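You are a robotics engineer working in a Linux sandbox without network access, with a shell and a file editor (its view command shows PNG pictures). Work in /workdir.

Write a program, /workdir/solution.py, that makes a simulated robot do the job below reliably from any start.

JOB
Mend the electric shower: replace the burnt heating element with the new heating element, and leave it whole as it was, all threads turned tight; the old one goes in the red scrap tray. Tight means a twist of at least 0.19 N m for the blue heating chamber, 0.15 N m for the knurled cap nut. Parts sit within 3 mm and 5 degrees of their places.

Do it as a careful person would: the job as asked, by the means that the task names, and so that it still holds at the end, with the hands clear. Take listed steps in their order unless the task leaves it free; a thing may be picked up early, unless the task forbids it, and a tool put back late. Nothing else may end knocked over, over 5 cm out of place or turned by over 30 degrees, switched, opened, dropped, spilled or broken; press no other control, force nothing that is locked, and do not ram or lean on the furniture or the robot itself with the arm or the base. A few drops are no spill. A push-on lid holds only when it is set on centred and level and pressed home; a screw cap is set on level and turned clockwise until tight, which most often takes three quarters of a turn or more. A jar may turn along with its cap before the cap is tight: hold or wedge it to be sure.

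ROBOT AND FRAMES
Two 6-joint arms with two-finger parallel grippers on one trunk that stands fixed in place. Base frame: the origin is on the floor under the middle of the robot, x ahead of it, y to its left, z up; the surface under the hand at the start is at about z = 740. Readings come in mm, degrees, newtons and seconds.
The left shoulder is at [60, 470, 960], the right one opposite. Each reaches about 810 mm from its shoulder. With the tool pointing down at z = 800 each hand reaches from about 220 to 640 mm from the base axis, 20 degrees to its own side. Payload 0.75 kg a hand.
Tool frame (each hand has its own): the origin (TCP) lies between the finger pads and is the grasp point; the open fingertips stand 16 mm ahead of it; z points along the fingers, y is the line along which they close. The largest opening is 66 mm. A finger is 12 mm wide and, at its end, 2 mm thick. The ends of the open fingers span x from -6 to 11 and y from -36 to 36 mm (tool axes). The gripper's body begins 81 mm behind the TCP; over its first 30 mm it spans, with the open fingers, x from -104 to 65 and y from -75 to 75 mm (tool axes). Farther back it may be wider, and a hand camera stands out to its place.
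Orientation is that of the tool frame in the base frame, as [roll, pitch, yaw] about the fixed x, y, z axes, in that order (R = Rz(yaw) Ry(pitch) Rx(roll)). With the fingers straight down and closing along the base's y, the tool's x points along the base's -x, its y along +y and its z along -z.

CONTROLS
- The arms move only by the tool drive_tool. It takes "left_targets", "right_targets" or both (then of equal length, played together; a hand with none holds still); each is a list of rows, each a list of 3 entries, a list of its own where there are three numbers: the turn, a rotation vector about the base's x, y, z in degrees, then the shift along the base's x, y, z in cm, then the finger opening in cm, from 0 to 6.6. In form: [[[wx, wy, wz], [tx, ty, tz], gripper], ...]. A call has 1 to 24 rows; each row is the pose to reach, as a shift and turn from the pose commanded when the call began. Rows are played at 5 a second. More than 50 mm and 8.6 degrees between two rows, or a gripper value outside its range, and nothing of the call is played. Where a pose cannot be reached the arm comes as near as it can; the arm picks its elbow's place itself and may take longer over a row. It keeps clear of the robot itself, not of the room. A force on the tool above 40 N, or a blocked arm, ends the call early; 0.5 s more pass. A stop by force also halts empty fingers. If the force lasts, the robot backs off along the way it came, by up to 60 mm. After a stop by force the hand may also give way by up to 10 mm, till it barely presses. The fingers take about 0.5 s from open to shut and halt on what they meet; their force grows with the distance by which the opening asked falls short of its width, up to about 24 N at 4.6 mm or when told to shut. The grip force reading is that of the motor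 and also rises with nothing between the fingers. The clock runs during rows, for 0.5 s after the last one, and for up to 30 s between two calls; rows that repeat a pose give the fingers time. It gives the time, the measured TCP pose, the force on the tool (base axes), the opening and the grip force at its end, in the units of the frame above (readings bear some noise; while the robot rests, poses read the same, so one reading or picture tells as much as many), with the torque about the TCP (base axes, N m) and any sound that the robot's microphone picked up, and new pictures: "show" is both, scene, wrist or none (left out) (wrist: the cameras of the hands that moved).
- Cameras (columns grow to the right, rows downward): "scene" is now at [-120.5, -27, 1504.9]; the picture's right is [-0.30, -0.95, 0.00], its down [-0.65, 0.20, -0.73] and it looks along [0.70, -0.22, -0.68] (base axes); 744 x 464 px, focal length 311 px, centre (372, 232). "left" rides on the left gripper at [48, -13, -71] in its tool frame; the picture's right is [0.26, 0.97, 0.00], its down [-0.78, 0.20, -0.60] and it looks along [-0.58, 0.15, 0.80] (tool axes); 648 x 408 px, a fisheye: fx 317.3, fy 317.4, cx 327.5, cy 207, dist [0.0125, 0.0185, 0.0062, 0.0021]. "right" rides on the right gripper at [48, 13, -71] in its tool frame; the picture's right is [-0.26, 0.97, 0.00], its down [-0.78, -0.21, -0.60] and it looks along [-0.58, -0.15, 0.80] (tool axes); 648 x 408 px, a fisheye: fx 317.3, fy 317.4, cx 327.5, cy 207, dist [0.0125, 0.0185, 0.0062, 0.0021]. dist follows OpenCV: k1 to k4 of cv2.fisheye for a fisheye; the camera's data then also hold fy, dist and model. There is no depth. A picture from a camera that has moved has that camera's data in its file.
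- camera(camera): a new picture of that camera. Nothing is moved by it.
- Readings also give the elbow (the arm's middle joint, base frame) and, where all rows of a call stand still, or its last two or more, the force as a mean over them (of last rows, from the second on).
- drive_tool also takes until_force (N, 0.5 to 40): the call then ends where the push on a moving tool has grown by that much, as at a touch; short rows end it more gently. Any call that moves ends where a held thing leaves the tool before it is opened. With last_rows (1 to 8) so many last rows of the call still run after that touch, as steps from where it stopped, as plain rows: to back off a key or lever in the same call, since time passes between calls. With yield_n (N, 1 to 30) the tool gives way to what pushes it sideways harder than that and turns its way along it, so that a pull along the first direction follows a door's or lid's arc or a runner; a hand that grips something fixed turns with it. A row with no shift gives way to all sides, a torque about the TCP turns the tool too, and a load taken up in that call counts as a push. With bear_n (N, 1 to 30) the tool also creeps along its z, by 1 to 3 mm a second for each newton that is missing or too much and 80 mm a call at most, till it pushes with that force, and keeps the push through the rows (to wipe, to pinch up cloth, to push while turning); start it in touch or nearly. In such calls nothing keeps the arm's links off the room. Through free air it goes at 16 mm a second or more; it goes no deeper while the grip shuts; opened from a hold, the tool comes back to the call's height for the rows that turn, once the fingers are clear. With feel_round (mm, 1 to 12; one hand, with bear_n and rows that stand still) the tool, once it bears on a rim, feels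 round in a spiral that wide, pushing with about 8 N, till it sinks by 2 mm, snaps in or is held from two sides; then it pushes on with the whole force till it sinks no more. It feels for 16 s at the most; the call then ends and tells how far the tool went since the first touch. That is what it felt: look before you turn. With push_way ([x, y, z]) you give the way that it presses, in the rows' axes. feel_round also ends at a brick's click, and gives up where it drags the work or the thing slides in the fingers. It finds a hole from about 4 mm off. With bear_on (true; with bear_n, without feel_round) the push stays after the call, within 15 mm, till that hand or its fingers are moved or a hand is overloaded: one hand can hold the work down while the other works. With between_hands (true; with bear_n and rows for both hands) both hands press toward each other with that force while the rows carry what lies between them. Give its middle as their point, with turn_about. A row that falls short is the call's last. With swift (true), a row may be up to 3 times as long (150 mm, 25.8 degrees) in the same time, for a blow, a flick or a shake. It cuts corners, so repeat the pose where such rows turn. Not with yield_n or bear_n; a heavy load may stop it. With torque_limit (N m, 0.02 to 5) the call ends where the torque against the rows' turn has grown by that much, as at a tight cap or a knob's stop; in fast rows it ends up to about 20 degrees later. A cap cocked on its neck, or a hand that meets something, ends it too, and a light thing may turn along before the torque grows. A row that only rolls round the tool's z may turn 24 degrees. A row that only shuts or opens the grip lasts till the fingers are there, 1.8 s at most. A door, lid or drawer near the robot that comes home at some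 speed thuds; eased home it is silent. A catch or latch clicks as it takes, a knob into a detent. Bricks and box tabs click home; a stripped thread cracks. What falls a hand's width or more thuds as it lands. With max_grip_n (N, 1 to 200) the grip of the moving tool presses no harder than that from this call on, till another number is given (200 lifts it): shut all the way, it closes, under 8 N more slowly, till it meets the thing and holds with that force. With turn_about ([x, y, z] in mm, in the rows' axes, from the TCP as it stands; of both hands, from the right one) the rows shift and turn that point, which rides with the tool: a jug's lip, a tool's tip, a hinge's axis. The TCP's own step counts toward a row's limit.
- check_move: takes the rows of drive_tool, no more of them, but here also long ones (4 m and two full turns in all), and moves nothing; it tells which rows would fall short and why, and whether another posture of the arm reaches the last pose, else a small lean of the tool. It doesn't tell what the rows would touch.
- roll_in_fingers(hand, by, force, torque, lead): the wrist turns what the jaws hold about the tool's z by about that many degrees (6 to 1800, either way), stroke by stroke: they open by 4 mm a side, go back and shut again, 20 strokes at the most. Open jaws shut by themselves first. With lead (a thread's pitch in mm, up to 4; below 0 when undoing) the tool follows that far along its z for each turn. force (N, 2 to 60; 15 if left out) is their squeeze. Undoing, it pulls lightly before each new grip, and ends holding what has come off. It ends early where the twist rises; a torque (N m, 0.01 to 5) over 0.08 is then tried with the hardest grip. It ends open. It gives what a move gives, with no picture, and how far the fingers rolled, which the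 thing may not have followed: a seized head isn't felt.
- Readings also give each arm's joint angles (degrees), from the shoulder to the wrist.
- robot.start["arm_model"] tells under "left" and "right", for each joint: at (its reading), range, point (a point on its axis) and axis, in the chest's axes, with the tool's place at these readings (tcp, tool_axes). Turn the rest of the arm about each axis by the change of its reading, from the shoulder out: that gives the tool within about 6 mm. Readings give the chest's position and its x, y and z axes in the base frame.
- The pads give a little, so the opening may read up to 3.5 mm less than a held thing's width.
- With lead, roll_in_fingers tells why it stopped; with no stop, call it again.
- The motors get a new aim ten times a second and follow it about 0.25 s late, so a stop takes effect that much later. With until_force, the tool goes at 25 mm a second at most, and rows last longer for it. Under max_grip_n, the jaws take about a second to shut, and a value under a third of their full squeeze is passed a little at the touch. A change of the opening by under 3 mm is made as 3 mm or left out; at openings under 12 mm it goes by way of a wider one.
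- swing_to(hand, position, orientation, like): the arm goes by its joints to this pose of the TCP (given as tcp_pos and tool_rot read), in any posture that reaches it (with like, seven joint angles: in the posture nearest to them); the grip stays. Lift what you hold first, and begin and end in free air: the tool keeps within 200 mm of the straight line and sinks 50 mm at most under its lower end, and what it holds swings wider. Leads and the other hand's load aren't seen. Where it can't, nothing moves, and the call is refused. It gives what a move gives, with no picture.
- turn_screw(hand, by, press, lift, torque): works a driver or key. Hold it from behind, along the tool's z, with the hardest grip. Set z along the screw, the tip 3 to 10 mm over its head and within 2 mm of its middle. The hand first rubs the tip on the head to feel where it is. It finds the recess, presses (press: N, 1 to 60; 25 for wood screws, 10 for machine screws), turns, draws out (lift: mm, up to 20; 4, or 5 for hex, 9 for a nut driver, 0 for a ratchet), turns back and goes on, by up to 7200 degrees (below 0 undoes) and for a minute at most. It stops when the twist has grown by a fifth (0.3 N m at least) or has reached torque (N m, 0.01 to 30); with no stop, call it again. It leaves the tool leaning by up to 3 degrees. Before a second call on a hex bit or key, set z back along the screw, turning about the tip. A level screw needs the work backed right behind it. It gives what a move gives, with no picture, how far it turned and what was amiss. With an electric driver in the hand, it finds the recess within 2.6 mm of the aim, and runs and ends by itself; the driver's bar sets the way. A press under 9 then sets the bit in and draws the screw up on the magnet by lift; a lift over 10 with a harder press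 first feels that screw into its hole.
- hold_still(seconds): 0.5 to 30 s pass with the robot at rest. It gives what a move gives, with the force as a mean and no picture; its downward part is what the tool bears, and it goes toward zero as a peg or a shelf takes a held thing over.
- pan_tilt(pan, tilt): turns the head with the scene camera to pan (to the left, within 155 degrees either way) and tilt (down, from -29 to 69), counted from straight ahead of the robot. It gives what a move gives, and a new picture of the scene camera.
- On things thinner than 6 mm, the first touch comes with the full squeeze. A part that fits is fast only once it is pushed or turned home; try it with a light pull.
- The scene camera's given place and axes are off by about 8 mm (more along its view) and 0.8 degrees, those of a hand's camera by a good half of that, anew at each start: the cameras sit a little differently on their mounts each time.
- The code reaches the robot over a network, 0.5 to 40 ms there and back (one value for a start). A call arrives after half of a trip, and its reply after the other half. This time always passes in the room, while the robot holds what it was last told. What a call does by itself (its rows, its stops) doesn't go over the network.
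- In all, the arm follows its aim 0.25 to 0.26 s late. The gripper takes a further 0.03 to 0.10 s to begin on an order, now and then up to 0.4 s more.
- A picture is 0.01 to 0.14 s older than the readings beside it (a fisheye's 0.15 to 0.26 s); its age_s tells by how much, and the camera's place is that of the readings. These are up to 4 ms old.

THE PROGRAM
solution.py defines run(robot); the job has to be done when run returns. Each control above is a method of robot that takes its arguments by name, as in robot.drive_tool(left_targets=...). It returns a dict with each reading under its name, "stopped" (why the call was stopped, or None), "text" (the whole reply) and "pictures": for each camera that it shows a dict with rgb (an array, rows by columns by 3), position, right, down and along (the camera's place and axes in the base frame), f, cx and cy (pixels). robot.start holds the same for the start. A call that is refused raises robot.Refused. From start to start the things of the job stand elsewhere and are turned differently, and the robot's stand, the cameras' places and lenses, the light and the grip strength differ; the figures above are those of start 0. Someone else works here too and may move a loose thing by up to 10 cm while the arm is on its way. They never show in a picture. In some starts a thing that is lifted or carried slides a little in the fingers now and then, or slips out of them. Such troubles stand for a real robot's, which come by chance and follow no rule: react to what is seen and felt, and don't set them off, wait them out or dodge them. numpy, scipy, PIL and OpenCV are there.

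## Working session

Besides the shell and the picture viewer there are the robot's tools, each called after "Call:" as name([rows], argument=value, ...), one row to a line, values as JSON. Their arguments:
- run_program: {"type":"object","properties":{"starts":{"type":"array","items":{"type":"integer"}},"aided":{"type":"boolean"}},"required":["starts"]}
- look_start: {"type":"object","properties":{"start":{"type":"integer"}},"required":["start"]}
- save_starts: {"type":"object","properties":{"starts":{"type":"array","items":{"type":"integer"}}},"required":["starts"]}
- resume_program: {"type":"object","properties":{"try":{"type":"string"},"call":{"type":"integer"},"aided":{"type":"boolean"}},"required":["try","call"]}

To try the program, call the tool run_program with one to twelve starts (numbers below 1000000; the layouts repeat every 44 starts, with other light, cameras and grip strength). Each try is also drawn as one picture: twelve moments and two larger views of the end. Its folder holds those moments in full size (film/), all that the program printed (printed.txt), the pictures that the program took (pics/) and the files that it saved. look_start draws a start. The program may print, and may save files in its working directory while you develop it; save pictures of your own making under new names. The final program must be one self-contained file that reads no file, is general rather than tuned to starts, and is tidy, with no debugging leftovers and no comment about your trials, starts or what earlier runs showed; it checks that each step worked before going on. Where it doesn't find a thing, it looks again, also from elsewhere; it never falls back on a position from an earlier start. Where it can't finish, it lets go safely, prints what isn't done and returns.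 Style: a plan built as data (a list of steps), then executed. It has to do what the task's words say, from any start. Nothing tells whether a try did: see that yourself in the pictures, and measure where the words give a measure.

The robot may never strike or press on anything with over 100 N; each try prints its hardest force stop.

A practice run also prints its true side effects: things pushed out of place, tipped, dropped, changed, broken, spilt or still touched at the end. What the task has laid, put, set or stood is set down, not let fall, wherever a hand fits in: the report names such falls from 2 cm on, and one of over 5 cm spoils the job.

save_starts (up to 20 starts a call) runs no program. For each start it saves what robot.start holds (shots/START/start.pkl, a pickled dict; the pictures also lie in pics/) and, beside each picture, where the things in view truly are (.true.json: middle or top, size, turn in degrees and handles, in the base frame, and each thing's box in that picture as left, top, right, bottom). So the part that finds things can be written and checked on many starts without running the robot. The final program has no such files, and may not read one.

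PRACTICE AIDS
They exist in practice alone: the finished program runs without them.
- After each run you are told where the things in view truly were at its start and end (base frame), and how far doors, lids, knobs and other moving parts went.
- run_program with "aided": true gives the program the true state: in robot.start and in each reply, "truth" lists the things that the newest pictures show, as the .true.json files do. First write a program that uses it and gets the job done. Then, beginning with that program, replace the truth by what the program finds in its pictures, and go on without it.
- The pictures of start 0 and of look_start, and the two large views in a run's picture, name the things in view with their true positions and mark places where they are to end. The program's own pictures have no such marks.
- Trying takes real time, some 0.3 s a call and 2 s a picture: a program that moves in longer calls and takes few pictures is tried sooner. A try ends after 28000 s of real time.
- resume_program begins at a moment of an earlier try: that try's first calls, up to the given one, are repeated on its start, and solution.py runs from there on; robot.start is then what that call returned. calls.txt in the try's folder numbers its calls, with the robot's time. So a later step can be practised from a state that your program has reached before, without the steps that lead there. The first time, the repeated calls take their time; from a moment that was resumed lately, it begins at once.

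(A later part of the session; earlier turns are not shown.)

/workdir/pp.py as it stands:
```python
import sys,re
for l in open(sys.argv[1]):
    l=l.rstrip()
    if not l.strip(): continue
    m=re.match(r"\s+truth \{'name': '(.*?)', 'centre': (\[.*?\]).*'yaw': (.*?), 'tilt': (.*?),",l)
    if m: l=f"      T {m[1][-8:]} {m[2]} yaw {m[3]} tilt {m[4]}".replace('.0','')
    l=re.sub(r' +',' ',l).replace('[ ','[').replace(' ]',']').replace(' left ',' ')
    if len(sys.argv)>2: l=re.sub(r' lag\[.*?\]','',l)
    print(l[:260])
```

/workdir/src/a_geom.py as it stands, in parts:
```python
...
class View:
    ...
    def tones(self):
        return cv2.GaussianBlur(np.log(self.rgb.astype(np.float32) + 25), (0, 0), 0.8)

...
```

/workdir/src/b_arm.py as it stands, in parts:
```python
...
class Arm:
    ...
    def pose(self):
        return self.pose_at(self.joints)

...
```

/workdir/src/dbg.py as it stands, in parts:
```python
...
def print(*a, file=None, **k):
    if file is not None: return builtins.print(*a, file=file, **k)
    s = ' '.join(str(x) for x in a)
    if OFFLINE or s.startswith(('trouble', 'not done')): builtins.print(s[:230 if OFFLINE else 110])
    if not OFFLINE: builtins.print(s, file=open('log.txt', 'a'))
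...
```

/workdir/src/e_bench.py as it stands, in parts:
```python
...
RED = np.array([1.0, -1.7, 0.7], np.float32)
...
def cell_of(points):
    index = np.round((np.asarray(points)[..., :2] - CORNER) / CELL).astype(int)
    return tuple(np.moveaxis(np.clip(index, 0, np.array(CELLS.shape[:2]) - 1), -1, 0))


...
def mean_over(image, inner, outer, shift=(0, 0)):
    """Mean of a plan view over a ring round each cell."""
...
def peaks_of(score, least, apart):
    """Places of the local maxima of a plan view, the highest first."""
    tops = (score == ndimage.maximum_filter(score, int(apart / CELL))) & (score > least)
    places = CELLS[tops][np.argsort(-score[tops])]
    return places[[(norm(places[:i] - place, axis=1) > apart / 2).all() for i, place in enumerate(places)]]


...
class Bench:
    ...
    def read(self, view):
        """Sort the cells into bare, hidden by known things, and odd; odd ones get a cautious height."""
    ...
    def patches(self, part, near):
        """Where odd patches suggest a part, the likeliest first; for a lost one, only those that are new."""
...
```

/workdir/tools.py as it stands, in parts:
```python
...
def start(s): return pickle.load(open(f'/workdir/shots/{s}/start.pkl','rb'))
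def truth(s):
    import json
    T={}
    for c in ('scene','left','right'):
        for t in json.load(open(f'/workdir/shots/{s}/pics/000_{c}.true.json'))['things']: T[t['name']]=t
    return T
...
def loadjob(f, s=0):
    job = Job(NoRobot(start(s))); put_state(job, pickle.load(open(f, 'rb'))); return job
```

```bash
cd /workdir && cat src/b_arm.py src/c_plate.py; cat tools.py; ls runs | tail -5; ls runs/027* | head -30
```

```text
# ---------------------------------------------------------------- arms

SIDE = {"left": -1, "right": 1}
UPPER_ARM, FOREARM, HAND = np.array([60.0, 0.0, 300.0]), 300.0, 199.7
REACH = 599.0
JOINT_LOW = np.array([-170, -100, 14, -170, -100, -168.0])
JOINT_HIGH = np.array([170, 67, 170, 170, 121, 168.0])
STIFFNESS = 7.0  # N m per degree, at shoulder and elbow
OPEN = 66.0
FINGER_END = 16.0


def shoulder(hand):
    return np.array([60.0, -470.0 * SIDE[hand], 960.0])


def forward(hand, joints, jacobian=False):
    """Tool pose at these joint angles; on request also its change per degree of each joint."""
    side, base = SIDE[hand], shoulder(hand)
    waist = rot_z(side * joints[0])
    upper = waist @ rot_y(joints[1])
    fore = upper @ rot_y(joints[2])
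    rolled = fore @ rot_z(side * joints[3])
    bent = rolled @ rot_y(joints[4])
    elbow = base + upper @ UPPER_ARM
    wrist = elbow + fore[:, 2] * FOREARM
    pose = frame(bent @ rot_z(side * joints[5]), wrist + bent[:, 2] * HAND)
    if not jacobian:
        return pose
    axes = np.array([side * UP, waist[:, 1], waist[:, 1], side * fore[:, 2], rolled[:, 1], side * bent[:, 2]])
    levers = pose[:3, 3] - np.array([base, base, elbow, wrist, wrist, wrist])
    return pose, np.vstack([np.radians(np.cross(axes, levers)).T, axes.T])


def inverse(hand, pose, near=None):
    """Joint angles for a tool pose (elbow up, wrist unflipped), or None if it is out of reach."""
    side = SIDE[hand]
    wrist = pose[:3, 3] - pose[:3, 2] * HAND - shoulder(hand)
    span, upper = norm(wrist), norm(UPPER_ARM)
    if not 150 < span < upper + FOREARM - 0.5:
        return None
    crook = np.degrees(np.arctan2(UPPER_ARM[0], UPPER_ARM[2]))
    at_shoulder = np.degrees(np.arccos((upper ** 2 + span ** 2 - FOREARM ** 2) / (2 * upper * span)))
    at_elbow = np.degrees(np.arccos((span ** 2 - upper ** 2 - FOREARM ** 2) / (2 * upper * FOREARM)))
    lift, bend = np.degrees(np.arccos(wrist[2] / span)) - at_shoulder - crook, at_elbow + crook
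    rest = (rot_z(heading(wrist)) @ rot_y(lift + bend)).T @ pose[:3, :3]
    joints = np.array([side * heading(wrist), lift, bend, side * heading(rest[:, 2]),
                       np.degrees(np.arccos(np.clip(rest[2, 2], -1, 1))),
                       side * np.degrees(np.arctan2(rest[2, 1], -rest[2, 0]))])
    return joints if near is None else near + wrap(joints - near)


def lags(joints):
    """Friction leaves a joint at its command plus one of these: the first after rising, the second after falling."""
    loaded = 1.1 + 1.05 * np.sin(np.radians(joints[1] + 11))
    return np.array([[-0.12, 0.30, -0.05, -0.15, -0.15, -0.22], [0.17, loaded, 0.65, 0.22, 0.30, 0.18]])


def strain(joints):
    """How awkward a posture is; infinite at full stretch, near a joint's end or with a straight wrist."""
    roll, bend, spin = np.abs(joints[3:])
    if joints[1] > 65 or joints[2] < 31 or roll > 110 or not 20 < bend < 116 or spin > 163:
        return np.inf
    near_end = np.maximum(0, [2 * (joints[1] - 61), 37 - joints[2], 25 - bend, bend - 108, (roll - 95) / 2, spin - 155]).sum()
    return near_end + 0.3 * max(0, 55 - joints[2]) + 0.3 * max(0, 50 - bend) + 0.05 * roll + 0.02 * spin


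def finger_section(back):
    """Least x, greatest x and thickness of a finger (tool axes) this far from its end."""
    return -3 - 0.13 * back, 8 + 0.23 * back, 2 + 0.38 * back


@lru_cache
def hand_points(opening):
    """Points on the hand (tool frame), each with the room that it needs; the finger ends come first."""
    points = []
    for back in (0, 8, 16, 28, 42, 58, 76, 97):
        low, high, thick = finger_section(back)
        points += [(x, side * (opening / 2 + y), FINGER_END - back, 1.5 + back / 40)
                   for x in (low, high) for y in (0, thick) for side in (-1, 1)]
    points += [(x, y, z, 4) for x in (-25, 0, 25) for y in range(-75, 76, 15) for z in (-81, -111)]
    points += [(x, y, z, 4) for x, z in ((64, -60), (40, -75), (65, -100), (-65, -83), (-104, -83), (-104, -130))
               for y in (-24, 0, 24)]
    return np.array(points + [(0, 0, -140, 40), (0, 0, -HAND, 45)], float)


class Arm:
    """One arm: its readings, its calibration, and moves that make up for joint friction."""

    def __init__(self, robot, hand):
        self.robot, self.hand = robot, hand
        self.offsets, self.stand, self.calibrated = np.zeros(6), np.eye(4), False
        self.snapped = False
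        self.take(robot.start)
        self.given_mount = inv(forward(hand, self.joints)) @ View(robot.start["pictures"][hand]).given
        self.mount = self.given_mount
        self.command = self.at_ease
        self.opening, self.load = OPEN, None

    def take(self, reply):
        """Keep a reply's readings; the tool pose refines the coarsely rounded joint angles."""
        self.stopped, self.text = reply["stopped"], reply["text"]
        self.snapped |= "snap" in self.text
        self.reply = reply  # DEBUG
        read = lambda name: np.array(reply[f"{self.hand}_{name}"], float)
        joints = np.delete(read("joint angles"), 2)
        pose, jacobian = forward(self.hand, joints, True)
        tool = frame(Rotation.from_euler("xyz", read("tool_rot"), degrees=True).as_matrix(), read("tcp_pos"))
        weights = np.repeat([0.4, 0.7], 3)
        self.joints = joints + np.linalg.lstsq(np.vstack([jacobian * weights[:, None], np.eye(6)]),
                                               np.r_[gap(pose, tool) * weights, np.zeros(6)], rcond=None)[0]
        self.force, self.torque, self.width = read("force"), read("ft_torque"), float(read("grip_width"))

    def pose_at(self, joints):
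        return self.stand @ forward(self.hand, joints + self.offsets)

    @property
    def pose(self):
        return self.pose_at(self.joints)

    @property
    def shoulder(self):
        return carry(self.stand, shoulder(self.hand))

    @property
    def at_ease(self):
        """The commands that have the joints in the middle of their slack, so that nothing creeps or presses."""
        return self.joints - lags(self.joints).mean(0)

    def solve(self, pose, near=None):
        """Joint readings at which the tool truly has this pose, or None."""
        joints = inverse(self.hand, inv(self.stand) @ pose, None if near is None else near + self.offsets)
        if joints is None:
            return None
        joints = joints - self.offsets
        return joints if (joints > JOINT_LOW).all() and (joints < JOINT_HIGH).all() else None

    def facing(self, place, roll=0.0, lean=0.0):
        """Tool pose at a place, leaning outward and rolled as seen from the shoulder."""
        return aim(place, heading(place - self.shoulder), lean, roll)

    def wound(self, place, angle):
        """Tool pose at a place, pointing down, with the last joint at this reading."""
        return self.facing(place, -SIDE[self.hand] * (angle + self.offsets[5]))

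    def within_reach(self, pose, spare=0.0):
        """The pose, drawn in toward the shoulder as far as it must be."""
        wrist = pose[:3, 3] - pose[:3, 2] * HAND - self.shoulder
        excess = norm(wrist[:2]) - np.sqrt((REACH - spare) ** 2 - wrist[2] ** 2)
        return shifted(pose, -max(0.0, excess) * level(heading(wrist)))

    def body(self, joints, opening):
        """Points on hand and forearm (base frame), and the room that each needs."""
        tool, points = self.pose_at(joints), hand_points(opening)
        wrist = carry(tool, points[-1, :3])
        forearm = rot_z(SIDE[self.hand] * joints[0]) @ rot_y(joints[1] + joints[2])[:, 2]
        return (np.vstack([carry(tool, points[:, :3]), wrist - np.outer([60, 120, 180], forearm)]),
                np.r_[points[:, 3], 35, 35, 35])

    def play(self, commands, opening=None, **options):
        """Send commanded joint angles as rows."""
        if opening is not None:
            self.opening = float(np.clip(opening, 0, OPEN))
        for first in range(0, len(commands), 24):
            part, start = commands[first:first + 24], forward(self.hand, self.command)
            steps = [gap(start, forward(self.hand, joints)) for joints in part]
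            rows = [[step[3:].tolist(), (step[:3] / 10).tolist(), self.opening / 10] for step in steps]
            self.take(self.robot.drive_tool(**{f"{self.hand}_targets": rows}, **options))
            self.command = part[-1].copy()
            if self.stopped or "bear_n" in options:
                self.command = self.joints if "measured one" in self.text else self.at_ease
            trace(self, len(part), options)  # DEBUG
            if self.stopped:
                break

    def with_slack(self, path):
        """Commands under which the joints follow a path in spite of their friction."""
        commands, last, command = [], self.joints, self.command
        for joints in path:
            moves = np.abs(joints - last) > 0.04
            command = np.where(moves, joints - np.where(joints > last, *lags(joints)), command)
            last = np.where(moves, joints, last)
            commands.append(command)
        return commands

    def paced(self, commands, step=45.0, swing=8.0):
        """The same commands with rows put in between wherever a step is too long."""
        rows, last = [], self.command
        for command in commands:
            change = gap(forward(self.hand, last), forward(self.hand, command))
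            count = int(max(norm(change[:3]) / step, norm(change[3:]) / swing)) + 1
            rows += [last + (command - last) * (i + 1) / count for i in range(count)]
            last = command
        return rows

    def line(self, goal, step):
        """Joint angles that take the tool along the straight line to a goal."""
        start, end, path = self.pose[:3, 3], self.solve(goal), []
        if end is not None:
            count = int(max(norm(goal[:3, 3] - start) / step, np.abs(end - self.joints).max() / 7.5)) + 1
            for share in np.arange(1, count + 1) / count:
                joints = self.joints + (end - self.joints) * share
                path.append(self.solve(frame(self.pose_at(joints)[:3, :3], start + (goal[:3, 3] - start) * share), joints))
        if end is None or any(joints is None for joints in path):
            raise Trouble(f"the {self.hand} arm cannot reach {goal[:3, 3].round()}")
        return path

    def upward(self, joints, height):
        """Joint angles that raise the tool from a posture to a height, as straight as reach allows."""
        pose, path = self.pose_at(joints), [joints]
        rise = height - pose[2, 3]
        for lift in np.linspace(0, rise, int(rise / 25) + 2)[1:] if rise > 1 else ():
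            higher = self.solve(self.within_reach(raised(pose, lift)), path[-1])
            if higher is None or higher[4] < 15:
                break
            path.append(higher)
        return path

    def tucked(self, joints):
        """A posture high up near the shoulder, with the waist and the last joint as in the given one."""
        return self.solve(self.wound(self.shoulder + 270 * level(SIDE[self.hand] * joints[0]) + 100 * UP, joints[5]), joints)

    def across(self, start, end):
        """Joint angles in even steps after one posture, up to another."""
        count = int(max(norm(self.pose_at(end)[:3, 3] - self.pose_at(start)[:3, 3]) / 32,
                        np.abs(end - start).max() / 7)) + 1
        return list(np.linspace(start, end, count + 1))[1:]

    def follow(self, path, free=True, **options):
        """Run along joint angles. In free air, learn where each joint now stands in its slack."""
        before, rows = self.joints, self.paced(self.with_slack(path))
        self.play(rows + rows[-1:], **options)
        if free and not self.stopped:
            lag = np.where(np.abs(self.joints - before) > 0.08, path[-1], self.joints) - self.command
            self.command = self.joints - np.clip(lag, *lags(self.joints))

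    def move(self, goal, step=35.0, **options):
        self.follow(self.line(goal, step), **options)

    def settle(self, goal, sideways=0.9, upright=1.5, tries=6):
        """Correct the pose until the tool stands at the goal; the last sideways bit is the wrist's."""
        for _ in range(tries):
            miss = gap(self.pose, goal)
            if abs(miss[2]) > upright or norm(miss[:2]) > 2.5 or norm(miss[3:]) > 0.9:
                self.move(goal)
            elif norm(miss[:2]) > sideways:
                jacobian = forward(self.hand, self.joints + self.offsets, True)[1]
                nudge = np.linalg.lstsq(jacobian[np.ix_([0, 1, 5], [3, 4, 5])], miss[[0, 1, 5]], rcond=0.02)[0]
                self.follow([self.joints + np.r_[0, 0, 0, nudge]])
            else:
                break

    def relax(self):
        self.play(self.paced([self.at_ease]))

    def lower(self, goal, over, under):
        """Go down in short stages, from `over` a pose to `under` it; tells whether something stopped the tool."""
        for height in np.linspace(over - 3.5, -under, int((over + under - 4) // 5.5) + 2):
            before = self.pose[2, 3]
            self.follow(self.line(raised(goal, height), 3), free=False)
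            short, stuck = self.pose[2, 3] - goal[2, 3] - height, self.pose[2, 3] > before - 1
            if self.stopped or short > 1.8 and self.force[2] > 4.5 or short > 3 and stuck:
                return True
        return False

    def lean_on(self, force):
        """Change of the commands that presses the tool straight down with this force."""
        levers = np.degrees(forward(self.hand, self.joints, True)[1][2]) / 1000
        return -force * levers / STIFFNESS * [0, 1, 1, 0, 0, 0]

    def bear(self, force):
        """Press straight down on what the tool touches."""
        self.play([np.where([0, 1, 0, 0, 0, 0], self.joints - lags(self.joints)[0], self.command) + self.lean_on(0.6 * force)])
        for _ in range(5):
            if self.stopped or self.force[2] > force - 2:
                break
            self.play([self.command + self.lean_on(min(force - self.force[2], 10))])

    def roll(self, angle, step=22.0, sink=0.0, **options):
        """Turn the last joint to a reading, while the command sinks by some millimetres."""
        sinking = np.array([0, -sink / forward(self.hand, self.joints, True)[1][2, 1], 0, 0, 0, 0])
        change = np.r_[sinking[:5], angle - self.command[5]]
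        count = int(abs(change[5]) / step) + 1
        self.play([self.command + change * (i + 1) / count for i in range(count)], **options)

    def grip(self, opening):
        """Set the fingers with the arm at ease; gives the width that they stop at."""
        for _ in range(3):
            if opening == self.opening and not self.stopped:
                break
            if np.abs(self.at_ease - self.command).max() > 1.3:
                self.relax()
            self.play([self.at_ease] * 2, opening)
        return self.width

    def look(self):
        """A picture from the hand, taken at rest."""
        for _ in range(3):
            before = self.pose
            self.play([self.command])
            if norm(gap(before, self.pose)[:3]) < 0.7:
                break
        view = View(self.robot.camera(camera=self.hand)["pictures"][self.hand], self.pose @ self.mount)
        view.arm, view.joints, view.tool, view.width = self, self.joints, self.pose, self.width
        keep(view, self)  # DEBUG
        return view


# ---------------------------------------------------------------- the spray plate's holes

BENCH = 740.0
RINGS = ((29.0, 18), (37.0, 24), (45.0, 30))
HOLES = np.array([[radius * np.sin(a), radius * np.cos(a), (45 - radius) * 0.023]
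                  for radius, count in RINGS for a in np.arange(count) * 2 * np.pi / count])
HOLES_HIGH = 845.0


def dark_dots(rgb):
    """Middles of small dark spots on a light ground."""
    grey = cv2.GaussianBlur(rgb.astype(np.float32).mean(2), (0, 0), 0.8)
    ground = cv2.morphologyEx(grey, cv2.MORPH_CLOSE, cv2.getStructuringElement(cv2.MORPH_ELLIPSE, (11, 11)))
    depth = (ground - grey) / np.maximum(ground, 30)
    labels, _ = ndimage.label(depth > 0.07)
    dots = []
    for number, box in enumerate(ndimage.find_objects(labels), 1):
        spot = labels[box] == number
        if max(spot.shape) > 12 or spot.sum() < max(3, 0.5 * spot.size):
            continue
        weight = (depth[box] - 0.07) * spot
        if weight.max() > 0.04 and ground[box].mean() > 90:
            row, column = ndimage.center_of_mass(weight)
            dots.append((box[1].start + column, box[0].start + row))
    return np.array(dots).reshape(-1, 2)


def find_plate(view, dots, guess, reach):
    """Pose of the plate's holes (turn known up to 60 degrees) within reach of a guessed one, or None."""
    flat = view.on_plane(dots, guess)
    half = int(reach) + 56
    inside = (np.abs(flat) < half - 1).all(1)
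    dots, flat = dots[inside], flat[inside]
    if len(dots) < 20:
        return None
    votes = np.zeros((2 * half + 1,) * 2, np.float32)
    np.add.at(votes, tuple(np.round(flat + half).astype(int).T), 1)
    radii = np.hypot(*np.mgrid[-56:57, -56:57])
    middles = []
    for scale in (0.88, 0.92, 0.96, 1.0, 1.04, 1.08, 1.12):
        rings = sum(np.exp(-((radii - radius * scale) / 1.4) ** 2) for radius, _ in RINGS)
        score = cv2.filter2D(votes, -1, (rings - 0.3 * (radii < 54 * scale)).astype(np.float32),
                             borderType=cv2.BORDER_CONSTANT)
        middles.append((score.max(), scale, np.array(np.unravel_index(score.argmax(), score.shape)) - half))
    tree, eye = cKDTree(HOLES[:, :2]), view.pose[:3, 3]
    for _, scale, middle in sorted(middles, key=lambda found: -found[0])[:3]:
        local = (flat - middle) / scale
        angle = max(np.arange(-30, 30), key=lambda a: np.exp(-(tree.query(local @ rot_z(a)[:2, :2])[0] / 2) ** 2).sum())
        distance, index = tree.query(local @ rot_z(angle)[:2, :2])
        good = distance < 2.8
        pose = frame(guess[:3, :3] @ rot_z(angle), eye + (carry(guess, np.r_[middle, 0]) - eye) / scale)
        for limit in (4.0, 2.5, 1.2, 0.8):
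            if good.sum() < 18:
                break
            misfit = lambda six: (view.pixels(carry(pose @ frame_of(six), HOLES[index[good]])) - dots[good]).ravel()
            pose = pose @ frame_of(least_squares(misfit, np.zeros(6), loss="soft_l1", f_scale=limit / 3).x)
            distance, index = cKDTree(view.pixels(carry(pose, HOLES))).query(dots)
            good = distance < limit
        if good.sum() >= 24 and np.median(distance[good]) < 0.35:
            return pose
    return None


def calibrate(arm, sightings, resting):
    """Fit joint offsets and camera mount to (view, the holes in the camera's frame) pairs.

    The holes' height and slope are those of `resting`; gives their fitted pose."""
    spread = (0.3, 0.3, 0.3, 0.15, 0.15, 0.1)

    def holes(values):
        return frame(rot_z(values[14]) @ resting[:3, :3], resting[:3, 3] + np.r_[values[12:14], 0])

    def misfit(values):
        mount = frame_of(values[6:12]) @ arm.given_mount
        misses = [gap(holes(values), forward(arm.hand, view.joints + values[:6]) @ mount @ seen) / spread
                  for view, seen in sightings]
        return np.r_[np.ravel(misses), values[:6] / [0.5, 0.5, 0.5, 3, 2, 2], values[6:9] / 6, values[9:12] / 0.5]

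    fit = least_squares(misfit, np.zeros(15), loss="soft_l1", f_scale=2.0)
    arm.offsets, arm.mount, arm.calibrated = fit.x[:6], frame_of(fit.x[6:12]) @ arm.given_mount, True
    print("cal", arm.hand, fit.x, np.abs(fit.fun[:-12]).reshape(-1, 6).max(0), len(sightings))  # DEBUG
    return holes(fit.x)


import sys,glob,os,importlib.util
src=''.join(open(f).read() for f in sorted(glob.glob('/workdir/src/[a-z]_*.py')))+open('/workdir/src/dbg.py').read()
exec(src); OFFLINE=True
def lv(f):
    d=pickle.load(open(f,'rb')); v=View.__new__(View); v.__dict__.update(d); v.file=f
    if 'tool' not in d: v.tool=forward(v.hand,v.joints+v.offsets)
    return v
def lvs(pat): return [lv(f) for f in sorted(glob.glob(pat))]
def circ(r,z,n=120):
    a=np.arange(n)*2*np.pi/n; return np.c_[r*np.cos(a),r*np.sin(a),np.full(n,float(z))]
def rzmap(items,rs,zs,n=120):
    """items: (view, pose of the axis frame)"""
    M=np.zeros((len(zs),len(rs)));W=M.copy()
    a=np.arange(n)*2*np.pi/n
    for v,P in items:
        g=cv2.GaussianBlur(np.log(v.rgb.astype(np.float32)+20),(0,0),0.7)
        X=np.stack([rs[None,:,None]*np.cos(a)+0*zs[:,None,None],rs[None,:,None]*np.sin(a)+0*zs[:,None,None],zs[:,None,None]+0*rs[None,:,None]+0*a],-1)
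        uv=v.pixels(carry(P,X)); t=np.roll(uv,-1,2)-np.roll(uv,1,2); nn=np.stack([t[...,1],-t[...,0]],-1); nn/=norm(nn,axis=-1,keepdims=True)+1e-9
        d=sample(g,uv+nn*0.7)-sample(g,uv-nn*0.7); d=ndimage.uniform_filter1d(d,7,axis=2,mode='wrap')
        ok=v.shows(uv); M+=(np.minimum(np.abs(d).max(-1),0.06)*ok).sum(2); W+=ok.sum(2)
    return M/np.maximum(W,1)
def showrz(M,rs,zs,out='m.png',k=3):
    im=cv2.applyColorMap(np.uint8(255*np.clip((M-np.percentile(M,20))/(M.max()-np.percentile(M,20)),0,1))[::-1],cv2.COLORMAP_TURBO); im=cv2.resize(im,None,fx=k,fy=k,interpolation=0)
    for r in np.arange(np.ceil(rs[0]/5)*5,rs[-1],5): x=int((r-rs[0])/(rs[1]-rs[0])*k); cv2.putText(im,str(int(r)),(x-6,12),0,0.4,(255,255,255)); cv2.line(im,(x,14),(x,20),(255,255,255))
    for z in np.arange(np.ceil(zs[0]/5)*5,zs[-1],5): y=int((zs[-1]-z)/(zs[1]-zs[0])*k); cv2.putText(im,str(int(z)),(8,y+4),0,0.4,(255,255,255)); cv2.line(im,(0,y),(6,y),(255,255,255))
    cv2.imwrite(out,im)
    mx=(M==ndimage.maximum_filter(M,9)); pk=sorted([(M[i,j],rs[j],zs[i]) for i,j in zip(*np.nonzero(mx))],reverse=True)[:16]
    print(' '.join(f'(r{r:.1f} z{z:.1f} {m:.3f})' for m,r,z in pk))
def draw(v,sets=(),k=1.0,crop=None,flip=True,label=None):
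    im=v.rgb[:,:,::-1].copy(); o=np.zeros(2)
    if crop is not None:
        c,h=crop; x0=int(np.clip(c[0]-h,0,im.shape[1]-2*h)); y0=int(np.clip(c[1]-h,0,im.shape[0]-2*h)); im=im[y0:y0+2*h,x0:x0+2*h]; o=np.array([x0,y0])
    im=cv2.resize(im,None,fx=k,fy=k,interpolation=cv2.INTER_CUBIC if k>=1 else cv2.INTER_AREA)
    for i,X in enumerate(sets):
        X=np.asarray(X); uv=v.pixels(X) if X.shape[-1]==3 else X
        for p in (uv.reshape(-1,2)-o+0.5)*k-0.5:
            if np.abs(p).max()<1e4: cv2.circle(im,(int(round(p[0]*16)),int(round(p[1]*16))),14,[(0,255,0),(0,0,255),(255,0,255),(255,255,0),(0,255,255)][i%5],-1,cv2.LINE_AA,4)
    if flip and v.dist is not None: im=im[::-1,::-1].copy()
    cv2.putText(im,label or os.path.basename(getattr(v,'file','    '))[:-4],(4,14),0,0.5,(0,255,255),1)
    return im
def grid(ims,cols=2,out='m.png'):
    H=max(i.shape[0] for i in ims);W=max(i.shape[1] for i in ims)
    ims=[cv2.copyMakeBorder(i,0,H-i.shape[0],0,W-i.shape[1],0) for i in ims]
    while len(ims)%cols: ims.append(ims[0]*0)
    cv2.imwrite(out,np.vstack([np.hstack(ims[i:i+cols]) for i in range(0,len(ims),cols)]))
if __name__=='__main__':
    grid([draw(lv(f),k=float(sys.argv[2])) for f in sys.argv[3:]],int(sys.argv[1]))
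def start(s): return pickle.load(open(f'/workdir/shots/{s}/start.pkl','rb'))
def truth(s):
    import json
    T={}
    for c in ('scene','left','right'):
        for t in json.load(open(f'/workdir/shots/{s}/pics/000_{c}.true.json'))['things']: T[t['name']]=t
    return T
def planpic(v,z=740,x=(150,800),y=(-450,600),res=1.5):
    X=np.stack(np.meshgrid(np.arange(x[1],x[0],-res),np.arange(y[1],y[0],-res),[z],indexing='ij'),-1)[:,:,0]
    uv=v.pixels(X); im=sample(v.rgb,uv)*v.shows(uv)[...,None]; im=im[:,:,::-1].astype(np.uint8).copy()
    for gx in range(200,x[1],100): cv2.putText(im,str(gx),(0,int((x[1]-gx)/res)),0,0.4,(0,255,255))
    for gy in range(-400,y[1],100):
        cv2.putText(im,str(gy),(int((y[1]-gy)/res),10),0,0.4,(0,255,255))
        for gx in range(200,x[1],100): cv2.circle(im,(int((y[1]-gy)/res),int((x[1]-gx)/res)),1,(0,255,255),-1)
    return im

def fitdraw(v,shape,pose,k=2.5,h=70,label=None):
    p,w=outline(shape,v,pose); return draw(v,[carry(pose,p)],k=k,crop=(v.pixels(carry(pose,[0,0,shape[-1][3]/2])),h),label=label)

class NoRobot:
    def __init__(s, st): s.start = st
def loadjob(f, s=0):
    job = Job(NoRobot(start(s))); put_state(job, pickle.load(open(f, 'rb'))); return job
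027_start61
027_start64
027_start78
027_start83
027_start94
runs/027_start101:
calls.txt
film
film.png
log.txt
pics
printed.txt
solution.py
state_00.pkl
state_01.pkl
state_02.pkl
state_03.pkl
state_04.pkl
state_05.pkl
state_06.pkl
state_07.pkl
state_08.pkl
state_09.pkl
state_10.pkl
trace.txt
v001_s00.pkl
v002_s01.pkl
v003_s01.pkl
v004_s01.pkl
v005_s01.pkl
v006_s01.pkl
v007_s01.pkl
v008_s01.pkl
v009_s01.pkl
v010_s02.pkl
```

```bash
cd /workdir && cat t12.py; cat lg.sh; head -c 5000 runs/027_start57/log.txt | cut -c1-220
```

```text
from tools import *
def showmap(job, label=''):
    b=job.bench; im=np.zeros(CELLS.shape[:2]+(3,),np.uint8)
    im[b.bare]=(150,150,150); im[b.hidden]=(90,40,0); im[b.heights>0]=np.c_[np.zeros((b.heights>0).sum()),np.clip(255-b.heights[b.heights>0],0,255),np.full((b.heights>0).sum(),255)]
    for t in b.standing():
        for h in (3,20,50,80): im[t.distance(on_cells(BENCH+h).reshape(-1,3)).reshape(im.shape[:2])<0]=(0,200,0)
    d=norm(CELLS-shoulder('left')[:2],axis=2); im[np.abs(d-590)<1.5]=(255,255,255)
    im=im[::-1,::-1][60:,:].copy()
    for gx in range(200,760,100):
        for gy in range(-500,700,100):
            i,j=cell_of(np.array([gx,gy])); cv2.circle(im,(649-int(j),319-int(i)),2,(255,0,255),-1)
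            if gx==200: cv2.putText(im,str(gy),(649-int(j)-10,12),0,0.35,(255,255,255))
        cv2.putText(im,str(gx),(0,319-int(i)),0,0.35,(255,255,255))
    cv2.putText(im,label,(30,30),0,0.5,(255,255,255))
    return im
if __name__=='__main__':
    ims=[]
    for f in sys.argv[1:]:
        job=loadjob(f); ims+= [showmap(job,f), planpic(job.bench.view,x=(120,760),y=(-600,700),res=2)]
    grid(ims,2)
#!/bin/bash
f=runs/$1/log.txt; [ -f $f ] || f=runs/$1/printed.txt
grep -v "NOTE.*the hardest at [0-9]* N$" $f | python3 pp.py /dev/stdin | sed -n "/=== ${2:-0} /,/=== ${3:-99} /p" | grep -v '^ \[v' | cut -c1-${4:-210}
=== 0 find the shower: call 0 t=None cpu=0
   [v001]
shower [(0.91, array([386.98,  -0.84]), 0.75), (0.31, array([323.59, 746.19]), 0.39), (0.3, array([556.87, 360.68]), 0.16)]
tray 0.91 [ 330. -170.] 115.0
done: find the shower
=== 1 measure the shower: call 3 t=7.7 cpu=1
   [v002]
   sight spray plate p[382.82  -5.47 818.33] z[-0.03 -0.01  1.  ] yaw-3.0
   [v003]
   sight spray plate p[378.41 -10.82 818.78] z[-0.04 -0.02  1.  ] yaw-3.1
   [v004]
   sight spray plate p[382.08  -6.61 822.51] z[-0.02 -0.02  1.  ] yaw-3.1
   [v005]
   sight spray plate p[383.15  -5.87 819.82] z[-0.04 -0.02  1.  ] yaw-3.6
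   [v006]
   sight spray plate p[382.4   -6.95 815.28] z[-0.04 -0.01  1.  ] yaw-2.9
   [v007]
   sight spray plate p[379.87  -1.26 818.88] z[-0.04 -0.01  1.  ] yaw-3.1
   [v008]
   sight spray plate p[382.65  -6.45 818.57] z[-0.03 -0.01  1.  ] yaw-3.1
cal left [  0.    -0.05  -0.09   2.35   0.55   2.32   3.7   -4.53  -0.9   -0.44  -0.22  -0.13 -15.68  -5.02   2.29] [0.52 0.24 1.17 0.81 0.49 0.29] 7
shower at p[366.4  -10.84 821.  ] z[0. 0. 1.] yaw-0.8 shift [-20.57 -10.     0.  ]
   [v009]
tray 0.91 [ 310. -180.] 115.0
done: measure the shower
=== 2 match the right arm to the left: call 30 t=None cpu=3
   [v010]
   sight spray plate p[374.29  -2.79 818.06] z[ 0.02 -0.01  1.  ] yaw-1.4
   [v011]
   sight spray plate p[372.11  -4.5  817.78] z[ 0.02 -0.03  1.  ] yaw-1.3
   [v012]
   sight spray plate p[375.25  -2.57 819.29] z[ 0.02 -0.01  1.  ] yaw-1.4
   [v013]
   sight spray plate p[374.79  -3.44 818.94] z[ 0.02 -0.01  1.  ] yaw-1.8
   [v014]
   sight spray plate p[375.    -3.8  816.77] z[ 0.02 -0.01  1.  ] yaw-1.3
   [v015]
   sight spray plate p[374.14  -0.06 818.27] z[ 0.01 -0.01  1.  ] yaw-1.4
   [v016]
   sight spray plate p[374.78  -2.92 818.1 ] z[ 0.02 -0.01  1.  ] yaw-1.5
cal right [-0.    0.03 -0.34 -1.48  0.86 -0.52  1.51  2.29 -1.36 -0.05 -0.61 -0.03  2.63 -5.67  0.46] [0.77 0.7  1.45 1.22 1.11 0.72] 7
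right stand p[-11.04  -3.05   0.  ] z[0. 0. 1.] yaw0.1 [-11.02  -2.08   0.     0.     0.     0.15]
done: match the right arm to the left
=== 3 stand the new element ready: call 54 t=None cpu=3
   [v017]
tray 0.91 [ 310. -180.] 115.0
patches [(array([496., 172.]), 0.16, array([-0.12, -0.11, -0.07])), (array([ 552., -212.]), 0.24, array([-0.06, -0.06, -0.02])), (array([510.,  60.]), 0.3, array([-0.03, -0.01,  0.04]))]
   [v018]
   sight new element [(0.51, 0.02), (0.51, 1.0), (0.49, 0.02), (0.49, 1.0), (0.47, -0.11)] p[495.06 187.7  747.8 ] z[ 0.14 -0.99  0.02] yaw8.3
   [v019]
   sight new element [(0.48, 0.89), (0.47, -0.01), (0.45, 0.9), (0.45, 0.9), (0.45, 0.47)] p[486.84 170.62 740.91] z[-0.46  0.08  0.89] yaw-86.8
   [v020]
tray 0.91 [ 310. -180.] 115.0
patches [(array([496., 172.]), 0.16, array([-0.12, -0.11, -0.08])), (array([ 552., -216.]), 0.19, array([-0.04, -0.03,  0.01])), (array([510.,  60.]), 0.29, array([-0.03, -0.01,  0.04]))]
   [v021]
   sight new element [(0.54, 1.0), (0.5, 0.02), (0.46, -0.11), (0.45, -0.11), (0.43, 1.0)] p[491.02 179.12 740.27] z[ 0.   -0.01  1.  ] yaw8.7
   [v022]
   sight new element [(0.48, 0.75), (0.48, 0.0), (0.46, 1.0), (0.45, 0.89), (0.45, 0.89)] p[519.65 139.41 754.49] z[-0.66  0.03  0.75] yaw175.5
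   [v023]
   sight new element [(0.36, -0.11), (0.36, 1.0), (0.36, 1.0), (0.33, 1.0), (0.33, -0.11)] p[ 539.06 -230.54  755.4 ] z[ 0.09  0.99 -0.11] yaw-95.6
   [v024]
   sight new element [(0.38, -0.02), (0.37, 0.9), (0.36, 0.99), (0.36, 0.07), (0.35, 0.42)] p[ 529.58 -193.3   772.37] z[-0.1   0.99 -0.02] yaw-0.5
   [v025]
   sight new element [(0.32, -0.11), (0.26, 0.02), (0.25, 1.0), (0.23, 0.02), (0.22, 1.0)] p[498.72  88.22 754.34] z[ 0.21 -0.97 -0.11] yaw102.4
   sight new element [(0.48, 0.75), (0.47, 0.71), (0.46, 0.72), (0.46, 0.85), (0.42, 0.73)] p[485.93  93.58 732.71] z[-0.66 -0.1   0.75] yaw-82.8
   [v026]
   sight new element [(0.38, -0.11), (0.37, 0.02), (0.37, -0.11), (0.34, 0.02), (0.33, 1.0)] p[298.44 -84.98 754.86] z[ 0.03  0.99 -0.11] yaw-91.4
   [v027]
   sight new element [(0.47, 0.49), (0.46, 0.49), (0.43, 0.49), (0.43, 0.43), (0.39, 0.44)] p[285.38 -29.41 743.59] z[ 0.87 -0.01  0.49] yaw88.6
   [v028]
   sight new element [(0.37, -0.11), (0.27, 0.02), (0.27, 0.02), (0.27, 0.02), (0.26, -0.11)] p[317.    21.27 755.54] z[ 0.96  0.25 -0.11] yaw-165.7
   [v029]
   sight new element [(0.43, 0.88), (0.41, 0.89), (0.39, 0.87), (0.38, 0.67), (0.35, 0.11)] p[352.03  26.47 739.66] z[-0.3   0.38  0.88] yaw-145.4
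   [v030]
   sight new element [(0.23, -0.11), (0.23, -0.11), (0.2, -0.11), (0.2, 1.0), (0.2, 0.02)] p[408.18 -27.71 755.7 ] z[ 0.94 -0.33 -0.11] yaw160.9
   [v031]
   sight new element [(0.32, 1.0), (0.32, 1.0), (0.32, 1.0), (0.31, 1.0), (0.28, 0.34)] p[427.51 -78.44 741.1 ] z[-0.03 -0.01  1.  ] yaw-0.9
   [v032]
   sight new element [(0.39, -0.11), (0.35, 0.02), (0.33, 1.0), (0.32, 1.0), (0.31, 0.02)] p[298.71  63.88 755.24] z[ 0.1  -0.99 -0.11] yaw96.2
   [v033]
   sight new element [(0.43, 0.92), (0.42, 0.85), (0.42, 0.89), (0.41, 0.92), 
```

```bash
cd /workdir && python3 t12.py runs/027_start57/state_03.pkl runs/027_start101/state_03.pkl
```

```text
(no output)
```

View /workdir/m.png

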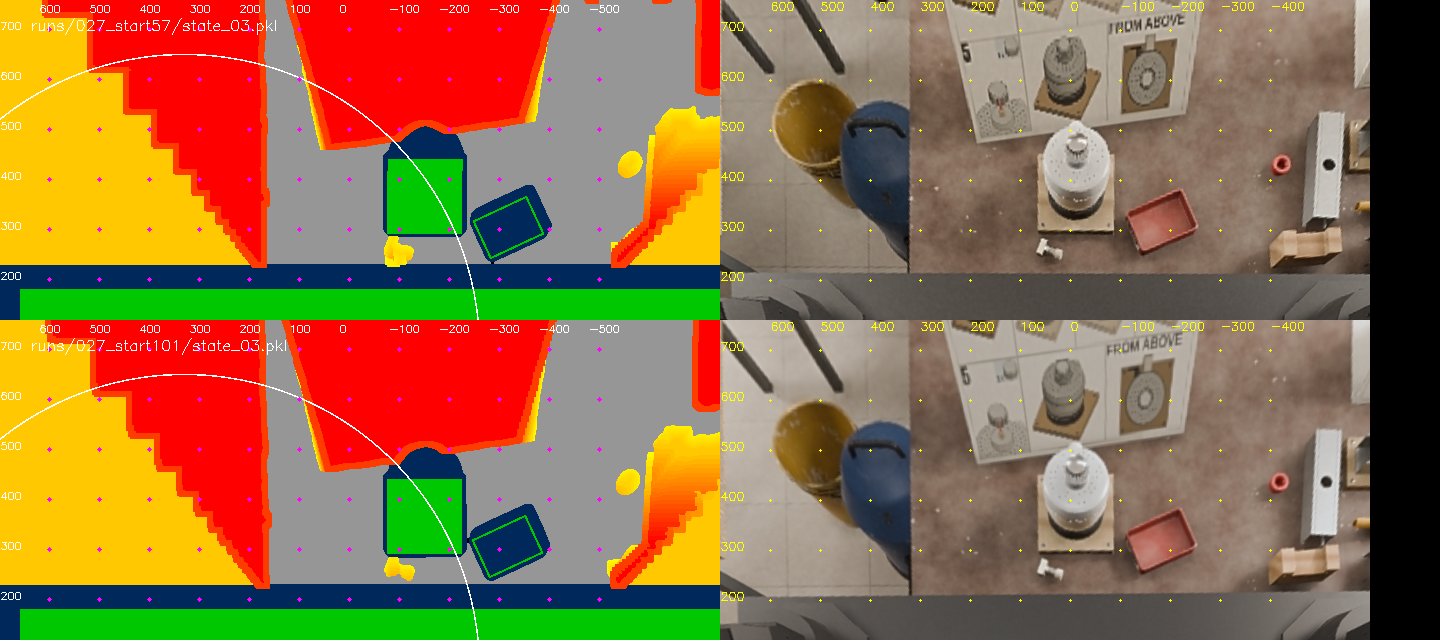

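```bash
cd /workdir && ls runs | cut -c1-3 | uniq -c | tr '\n' ' '; ls runs/*/state_03.pkl | wc -l; sed -i 's/649-int/719-int/g' t12.py; cat > t19.py <<'E'
from tools import *
import tools, builtins, re
tools.print=lambda *a,**k:None
for f in sorted(glob.glob('runs/0[12][0-9]_*/state_03.pkl')):
    s=int(re.search(r'start(\d+)',f).group(1))
    try:
        job=loadjob(f); job.bench.read(job.bench.view)
    except Exception as e: print(f,'err',e); continue
    T=truth(s%44); k=[n for n in T if 'new' in n]
    if not k: print(f,'no truth'); continue
    c=np.array(T[k[0]]['centre'])
    P=job.bench.patches(job.new, job.base.pose[:3,3])
    d=[round(norm(p[:2]-c[:2])) for p in P]
    print(f[5:-13], d[:5], '' if d and d[0]<25 else '  <<<<')
E
python3 t19.py 2>&1 | grep -v '^patches' | awk '{printf "%s | ", $0} END {print ""}' | cut -c1-6000
```

```text
      1 002       1 005       2 006       1 007       2 008       2 009       2 010       1 011       1 012       1 013       1 014       1 015       2 016       2 017       6 018      12 019      12 020       4 021      12 022      12 023      12 024      12 025       1 026      12 027 79
runs/017_start0/state_03.pkl err 'socket' | runs/018_start0/state_03.pkl err 'socket' | runs/018_start17/state_03.pkl err 'socket' | runs/018_start2/state_03.pkl err 'socket' | runs/018_start6/state_03.pkl err 'socket' | runs/019_start1/state_03.pkl err 'socket' | runs/019_start13/state_03.pkl err 'socket' | runs/019_start17/state_03.pkl err 'socket' | runs/019_start19/state_03.pkl err 'socket' | runs/019_start29/state_03.pkl err 'socket' | runs/019_start3/state_03.pkl err 'socket' | runs/019_start4/state_03.pkl err 'socket' | runs/019_start5/state_03.pkl err 'socket' | runs/019_start6/state_03.pkl err 'socket' | runs/019_start7/state_03.pkl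 err 'socket' | 021_start0 [13, 516, 430, 239, 551]  | 021_start13 [11, 256, 379, 236, 234]  | 021_start6 [7, 302, 396, 316, 474]  | 021_start9 [10, 222, 100, 129, 74]  | 022_start0 [13, 516, 429, 289, 548]  | 022_start1 [15, 308, 356, 375, 450]  | 022_start10 [22, 335, 405, 326, 308]  | 022_start11 [17, 339, 363, 311, 320]  | 022_start2 [15, 209, 220, 307, 212]  | 022_start3 [34, 250, 339, 289, 300]   <<<< | 022_start4 [7, 317, 311, 303, 350]  | 022_start5 [5, 251, 270, 387, 230]  | 022_start6 [6, 302, 320, 402, 476]  | 022_start7 [3, 179, 254, 287, 220]  | 022_start8 [11, 378, 308, 319, 289]  | 022_start9 [8, 218, 111, 82, 140]  | 023_start12 [10, 349, 304, 512, 414]  | 023_start14 [21, 230, 306, 187, 236]  | 023_start15 [179, 16, 368, 234, 309]   <<<< | 023_start16 [10, 214, 264, 287, 325]  | 023_start17 [6, 274, 394, 301, 321]  | 023_start18 [15, 306, 414, 378, 370]  | 023_start19 [15, 262, 293, 313, 427]  | 023_start20 [295, 23, 425, 352, 358]   <<<< | 023_start21 [7, 277, 534, 476, 432]  | 023_start22 [14, 168, 200, 244, 375]  | 023_start23 [17, 386, 270, 294, 359]  | 023_start24 [15, 252, 266, 417, 305]  | 024_start25 [8, 93, 260, 369, 138]  | 024_start26 [19, 246, 342, 308, 407]  | 024_start27 [6, 279, 307, 412, 364]  | 024_start28 [25, 245, 412, 512, 332]   <<<< | 024_start29 [14, 315, 275, 361, 400]  | 024_start30 [19, 279, 218, 317, 349]  | 024_start31 [17, 262, 299, 299, 327]  | 024_start32 [8, 330, 261, 403, 225]  | 024_start33 [6, 159, 257, 334, 150]  | 024_start34 [17, 312, 108, 126, 355]  | 024_start35 [6, 257, 275, 389, 269]  | 024_start36 [11, 253, 332, 400, 318]  | 025_start13 [9, 254, 379, 239, 274]  | 025_start17 [8, 390, 267, 304, 340]  | 025_start18 [15, 307, 412, 367, 436]  | 025_start29 [14, 316, 273, 361, 275]  | 025_start37 [16, 281, 347, 428,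 303]  | 025_start38 [11, 147, 356, 190, 406]  | 025_start39 [4, 202, 360, 281, 265]  | 025_start40 [7, 178, 358, 169, 392]  | 025_start41 [18, 274, 352, 236, 309]  | 025_start42 [9, 359, 306, 288, 336]  | 025_start43 [10, 189, 271, 269, 352]  | 025_start6 [7, 302, 322, 404, 476]  | 027_start101 [11, 249, 371, 230, 273]  | 027_start44 [12, 525, 431, 269, 564]  | 027_start50 [6, 295, 314, 379, 474]  | 027_start53 [12, 219, 113, 73, 86]  | 027_start54 [32, 347, 296, 413, 311]   <<<< | 027_start55 [14, 338, 371, 311, 301]  | 027_start57 [252, 373, 236, 274, 296]   <<<< | 027_start61 [4, 383, 268, 305, 341]  | 027_start64 [22, 297, 416, 352, 516]  | 027_start78 [17, 320, 346, 122, 364]  | 027_start83 [9, 202, 376, 285, 510]  | 027_start94 [6, 301, 319, 375, 403]  | 
```

```bash
cd /workdir && cat > t20.py <<'E'
from tools import *
import tools, builtins, re
rows=[]
for f in sorted(glob.glob('runs/02[1-9]_*/state_03.pkl')):
    s=int(re.search(r'start(\d+)',f).group(1))
    job=loadjob(f); b=job.bench; b.read(b.view); part=job.new
    T=truth(s%44); c=np.array(T[[n for n in T if 'new' in n][0]]['centre'])
    odd, radius = b.odd, max(part.radius, part.length / 2)
    amount = mean_over(odd, 0, radius)
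    places = peaks_of(amount - mean_over(odd, radius + 4, radius + 12), 0.12, 2 * radius)
    cells = cell_of(places)
    tone = mean_over(b.tones * odd[..., None], 0, radius)[cells] / amount[cells][:, None]
    ro=mean_over(odd, radius+6, radius+20)[cells]; rb=mean_over(b.bare, radius+6, radius+20)[cells]
    top=ndimage.maximum_filter(b.tones.mean(2)*odd, 15)[cells]
    d=norm(places-job.base.pose[:2,3],axis=1); true=norm(places-c[:2],axis=1)<42
    rows.append((f[5:-13],places,tone,ro,rb,amount[cells],top,d,true))
pickle.dump(rows,open('feat.pkl','wb'))
for n,places,tone,ro,rb,am,top,d,true in rows:
    for i in np.nonzero(true)[0]: print(n[4:],tone[i],round(float(tone[i]@RED),2),'ro%.2f rb%.2f am%.2f top%.2f d%d'%(ro[i],rb[i],am[i],top[i],d[i]))
    if not true.any(): print(n,'NONE')
E
python3 t20.py
```

```text
start0 [0.19 0.29 0.34] -0.06 ro0.01 rb0.99 am0.65 top0.55 d284
start13 [0.16 0.25 0.28] -0.07 ro0.01 rb0.63 am0.77 top0.65 d120
start6 [0.13 0.21 0.23] -0.07 ro0.04 rb0.96 am0.73 top0.56 d213
start9 [0.06 0.13 0.14] -0.06 ro0.04 rb0.96 am0.82 top0.45 d180
start0 [0.17 0.26 0.31] -0.06 ro0.02 rb0.98 am0.63 top0.54 d285
start1 [0.04 0.11 0.12] -0.06 ro0.02 rb0.98 am0.87 top0.57 d152
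start10 [0.2  0.3  0.32] -0.08 ro0.05 rb0.91 am0.72 top0.66 d197
start11 [0.16 0.24 0.27] -0.07 ro0.05 rb0.95 am0.65 top0.57 d158
start2 [0.11 0.2  0.23] -0.06 ro0.09 rb0.72 am0.75 top0.63 d118
start3 [0.07 0.13 0.15] -0.05 ro0.05 rb0.89 am0.78 top0.52 d156
start4 [0.08 0.14 0.16] -0.05 ro0.01 rb0.70 am0.90 top0.64 d104
start5 [0.14 0.24 0.27] -0.07 ro0.01 rb0.73 am0.63 top0.58 d105
start6 [0.13 0.22 0.24] -0.07 ro0.03 rb0.97 am0.71 top0.56 d213
start7 [0.1  0.18 0.2 ] -0.07 ro0.02 rb0.68 am0.67 top0.55 d101
start8 [0.06 0.14 0.16] -0.07 ro0.01 rb0.86 am0.79 top0.60 d130
start9 [0.08 0.15 0.15] -0.06 ro0.02 rb0.98 am0.77 top0.44 d181
start12 [0.2  0.31 0.36] -0.07 ro0.05 rb0.95 am0.69 top0.62 d271
start14 [0.08 0.15 0.16] -0.06 ro0.02 rb0.98 am0.88 top0.59 d141
start15 [0.   0.07 0.09] -0.06 ro0.02 rb0.98 am0.83 top0.60 d165
start16 [0.08 0.14 0.15] -0.05 ro0.01 rb0.73 am0.79 top0.56 d113
start17 [0.15 0.23 0.26] -0.06 ro0.02 rb0.98 am0.71 top0.56 d144
start18 [0.19 0.28 0.32] -0.07 ro0.07 rb0.93 am0.71 top0.61 d189
start19 [0.21 0.3  0.35] -0.06 ro0.01 rb0.99 am0.65 top0.58 d310
start20 [0.15 0.24 0.26] -0.07 ro0.00 rb0.70 am0.68 top0.58 d219
start21 [0.09 0.16 0.18] -0.06 ro0.01 rb0.99 am0.73 top0.48 d299
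start22 [0.25 0.35 0.41] -0.07 ro0.03 rb0.97 am0.67 top0.64 d155
start23 [0.2  0.28 0.31] -0.06 ro0.06 rb0.94 am0.69 top0.63 d211
start24 [0.14 0.2  0.23] -0.05 ro0.10 rb0.89 am0.74 top0.67 d148
start25 [0.07 0.13 0.13] -0.05 ro0.03 rb0.97 am0.78 top0.65 d137
start26 [0.19 0.27 0.29] -0.07 ro0.01 rb0.99 am0.72 top0.62 d170
start27 [0.09 0.15 0.16] -0.06 ro0.01 rb0.97 am0.72 top0.51 d127
start28 [0.1  0.18 0.2 ] -0.06 ro0.09 rb0.91 am0.62 top0.46 d288
start29 [0.24 0.3  0.31] -0.06 ro0.07 rb0.93 am0.74 top0.58 d143
start30 [0.07 0.14 0.15] -0.06 ro0.07 rb0.88 am0.71 top0.61 d141
start31 [-0.04  0.03  0.04] -0.06 ro0.02 rb0.98 am0.91 top0.61 d160
start32 [0.11 0.19 0.19] -0.07 ro0.00 rb1.00 am0.73 top0.59 d166
start33 [0.16 0.24 0.27] -0.07 ro0.01 rb0.73 am0.66 top0.53 d112
start34 [0.09 0.17 0.21] -0.05 ro0.07 rb0.93 am0.74 top0.46 d206
start35 [0.12 0.2  0.24] -0.06 ro0.08 rb0.70 am0.75 top0.54 d120
start36 [0.07 0.15 0.18] -0.07 ro0.01 rb0.98 am0.73 top0.53 d128
start13 [0.18 0.27 0.29] -0.08 ro0.01 rb0.65 am0.76 top0.64 d119
start17 [0.14 0.22 0.25] -0.05 ro0.05 rb0.95 am0.70 top0.55 d147
start18 [0.18 0.27 0.31] -0.07 ro0.08 rb0.92 am0.75 top0.60 d189
start29 [0.22 0.29 0.31] -0.07 ro0.06 rb0.94 am0.75 top0.58 d143
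start37 [0.12 0.22 0.27] -0.06 ro0.08 rb0.89 am0.64 top0.51 d121
start38 [0.17 0.25 0.27] -0.07 ro0.02 rb0.98 am0.70 top0.53 d134
start39 [0.14 0.23 0.26] -0.07 ro0.03 rb0.97 am0.70 top0.56 d159
start40 [0.25 0.34 0.39] -0.06 ro0.04 rb0.96 am0.69 top0.55 d167
start41 [0.02 0.1  0.12] -0.07 ro0.04 rb0.69 am0.60 top0.57 d114
start42 [0.03 0.11 0.14] -0.06 ro0.07 rb0.72 am0.76 top0.52 d122
start43 [0.15 0.24 0.27] -0.07 ro0.12 rb0.87 am0.76 top0.60 d126
start6 [0.13 0.21 0.23] -0.07 ro0.04 rb0.96 am0.73 top0.56 d213
start101 [0.15 0.26 0.31] -0.07 ro0.02 rb0.60 am0.67 top0.58 d118
start44 [0.13 0.2  0.25] -0.04 ro0.02 rb0.98 am0.67 top0.47 d289
start50 [0.16 0.25 0.28] -0.07 ro0.03 rb0.97 am0.71 top0.61 d213
start53 [0.14 0.23 0.26] -0.07 ro0.10 rb0.90 am0.83 top0.65 d175
start54 [0.05 0.1  0.1 ] -0.06 ro0.03 rb0.76 am0.89 top0.62 d205
start55 [0.15 0.23 0.27] -0.05 ro0.02 rb0.98 am0.62 top0.52 d155
start57 [-0.05  0.02  0.03] -0.06 ro0.01 rb0.60 am0.86 top0.57 d122
start61 [0.11 0.2  0.22] -0.07 ro0.02 rb0.98 am0.68 top0.59 d143
start64 [0.16 0.26 0.3 ] -0.07 ro0.02 rb0.77 am0.71 top0.55 d220
start78 [0.04 0.09 0.09] -0.05 ro0.09 rb0.91 am0.80 top0.42 d209
start83 [0.15 0.24 0.27] -0.07 ro0.04 rb0.96 am0.70 top0.55 d157
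start94 [0.16 0.23 0.25] -0.06 ro0.05 rb0.95 am0.73 top0.57 d213
```

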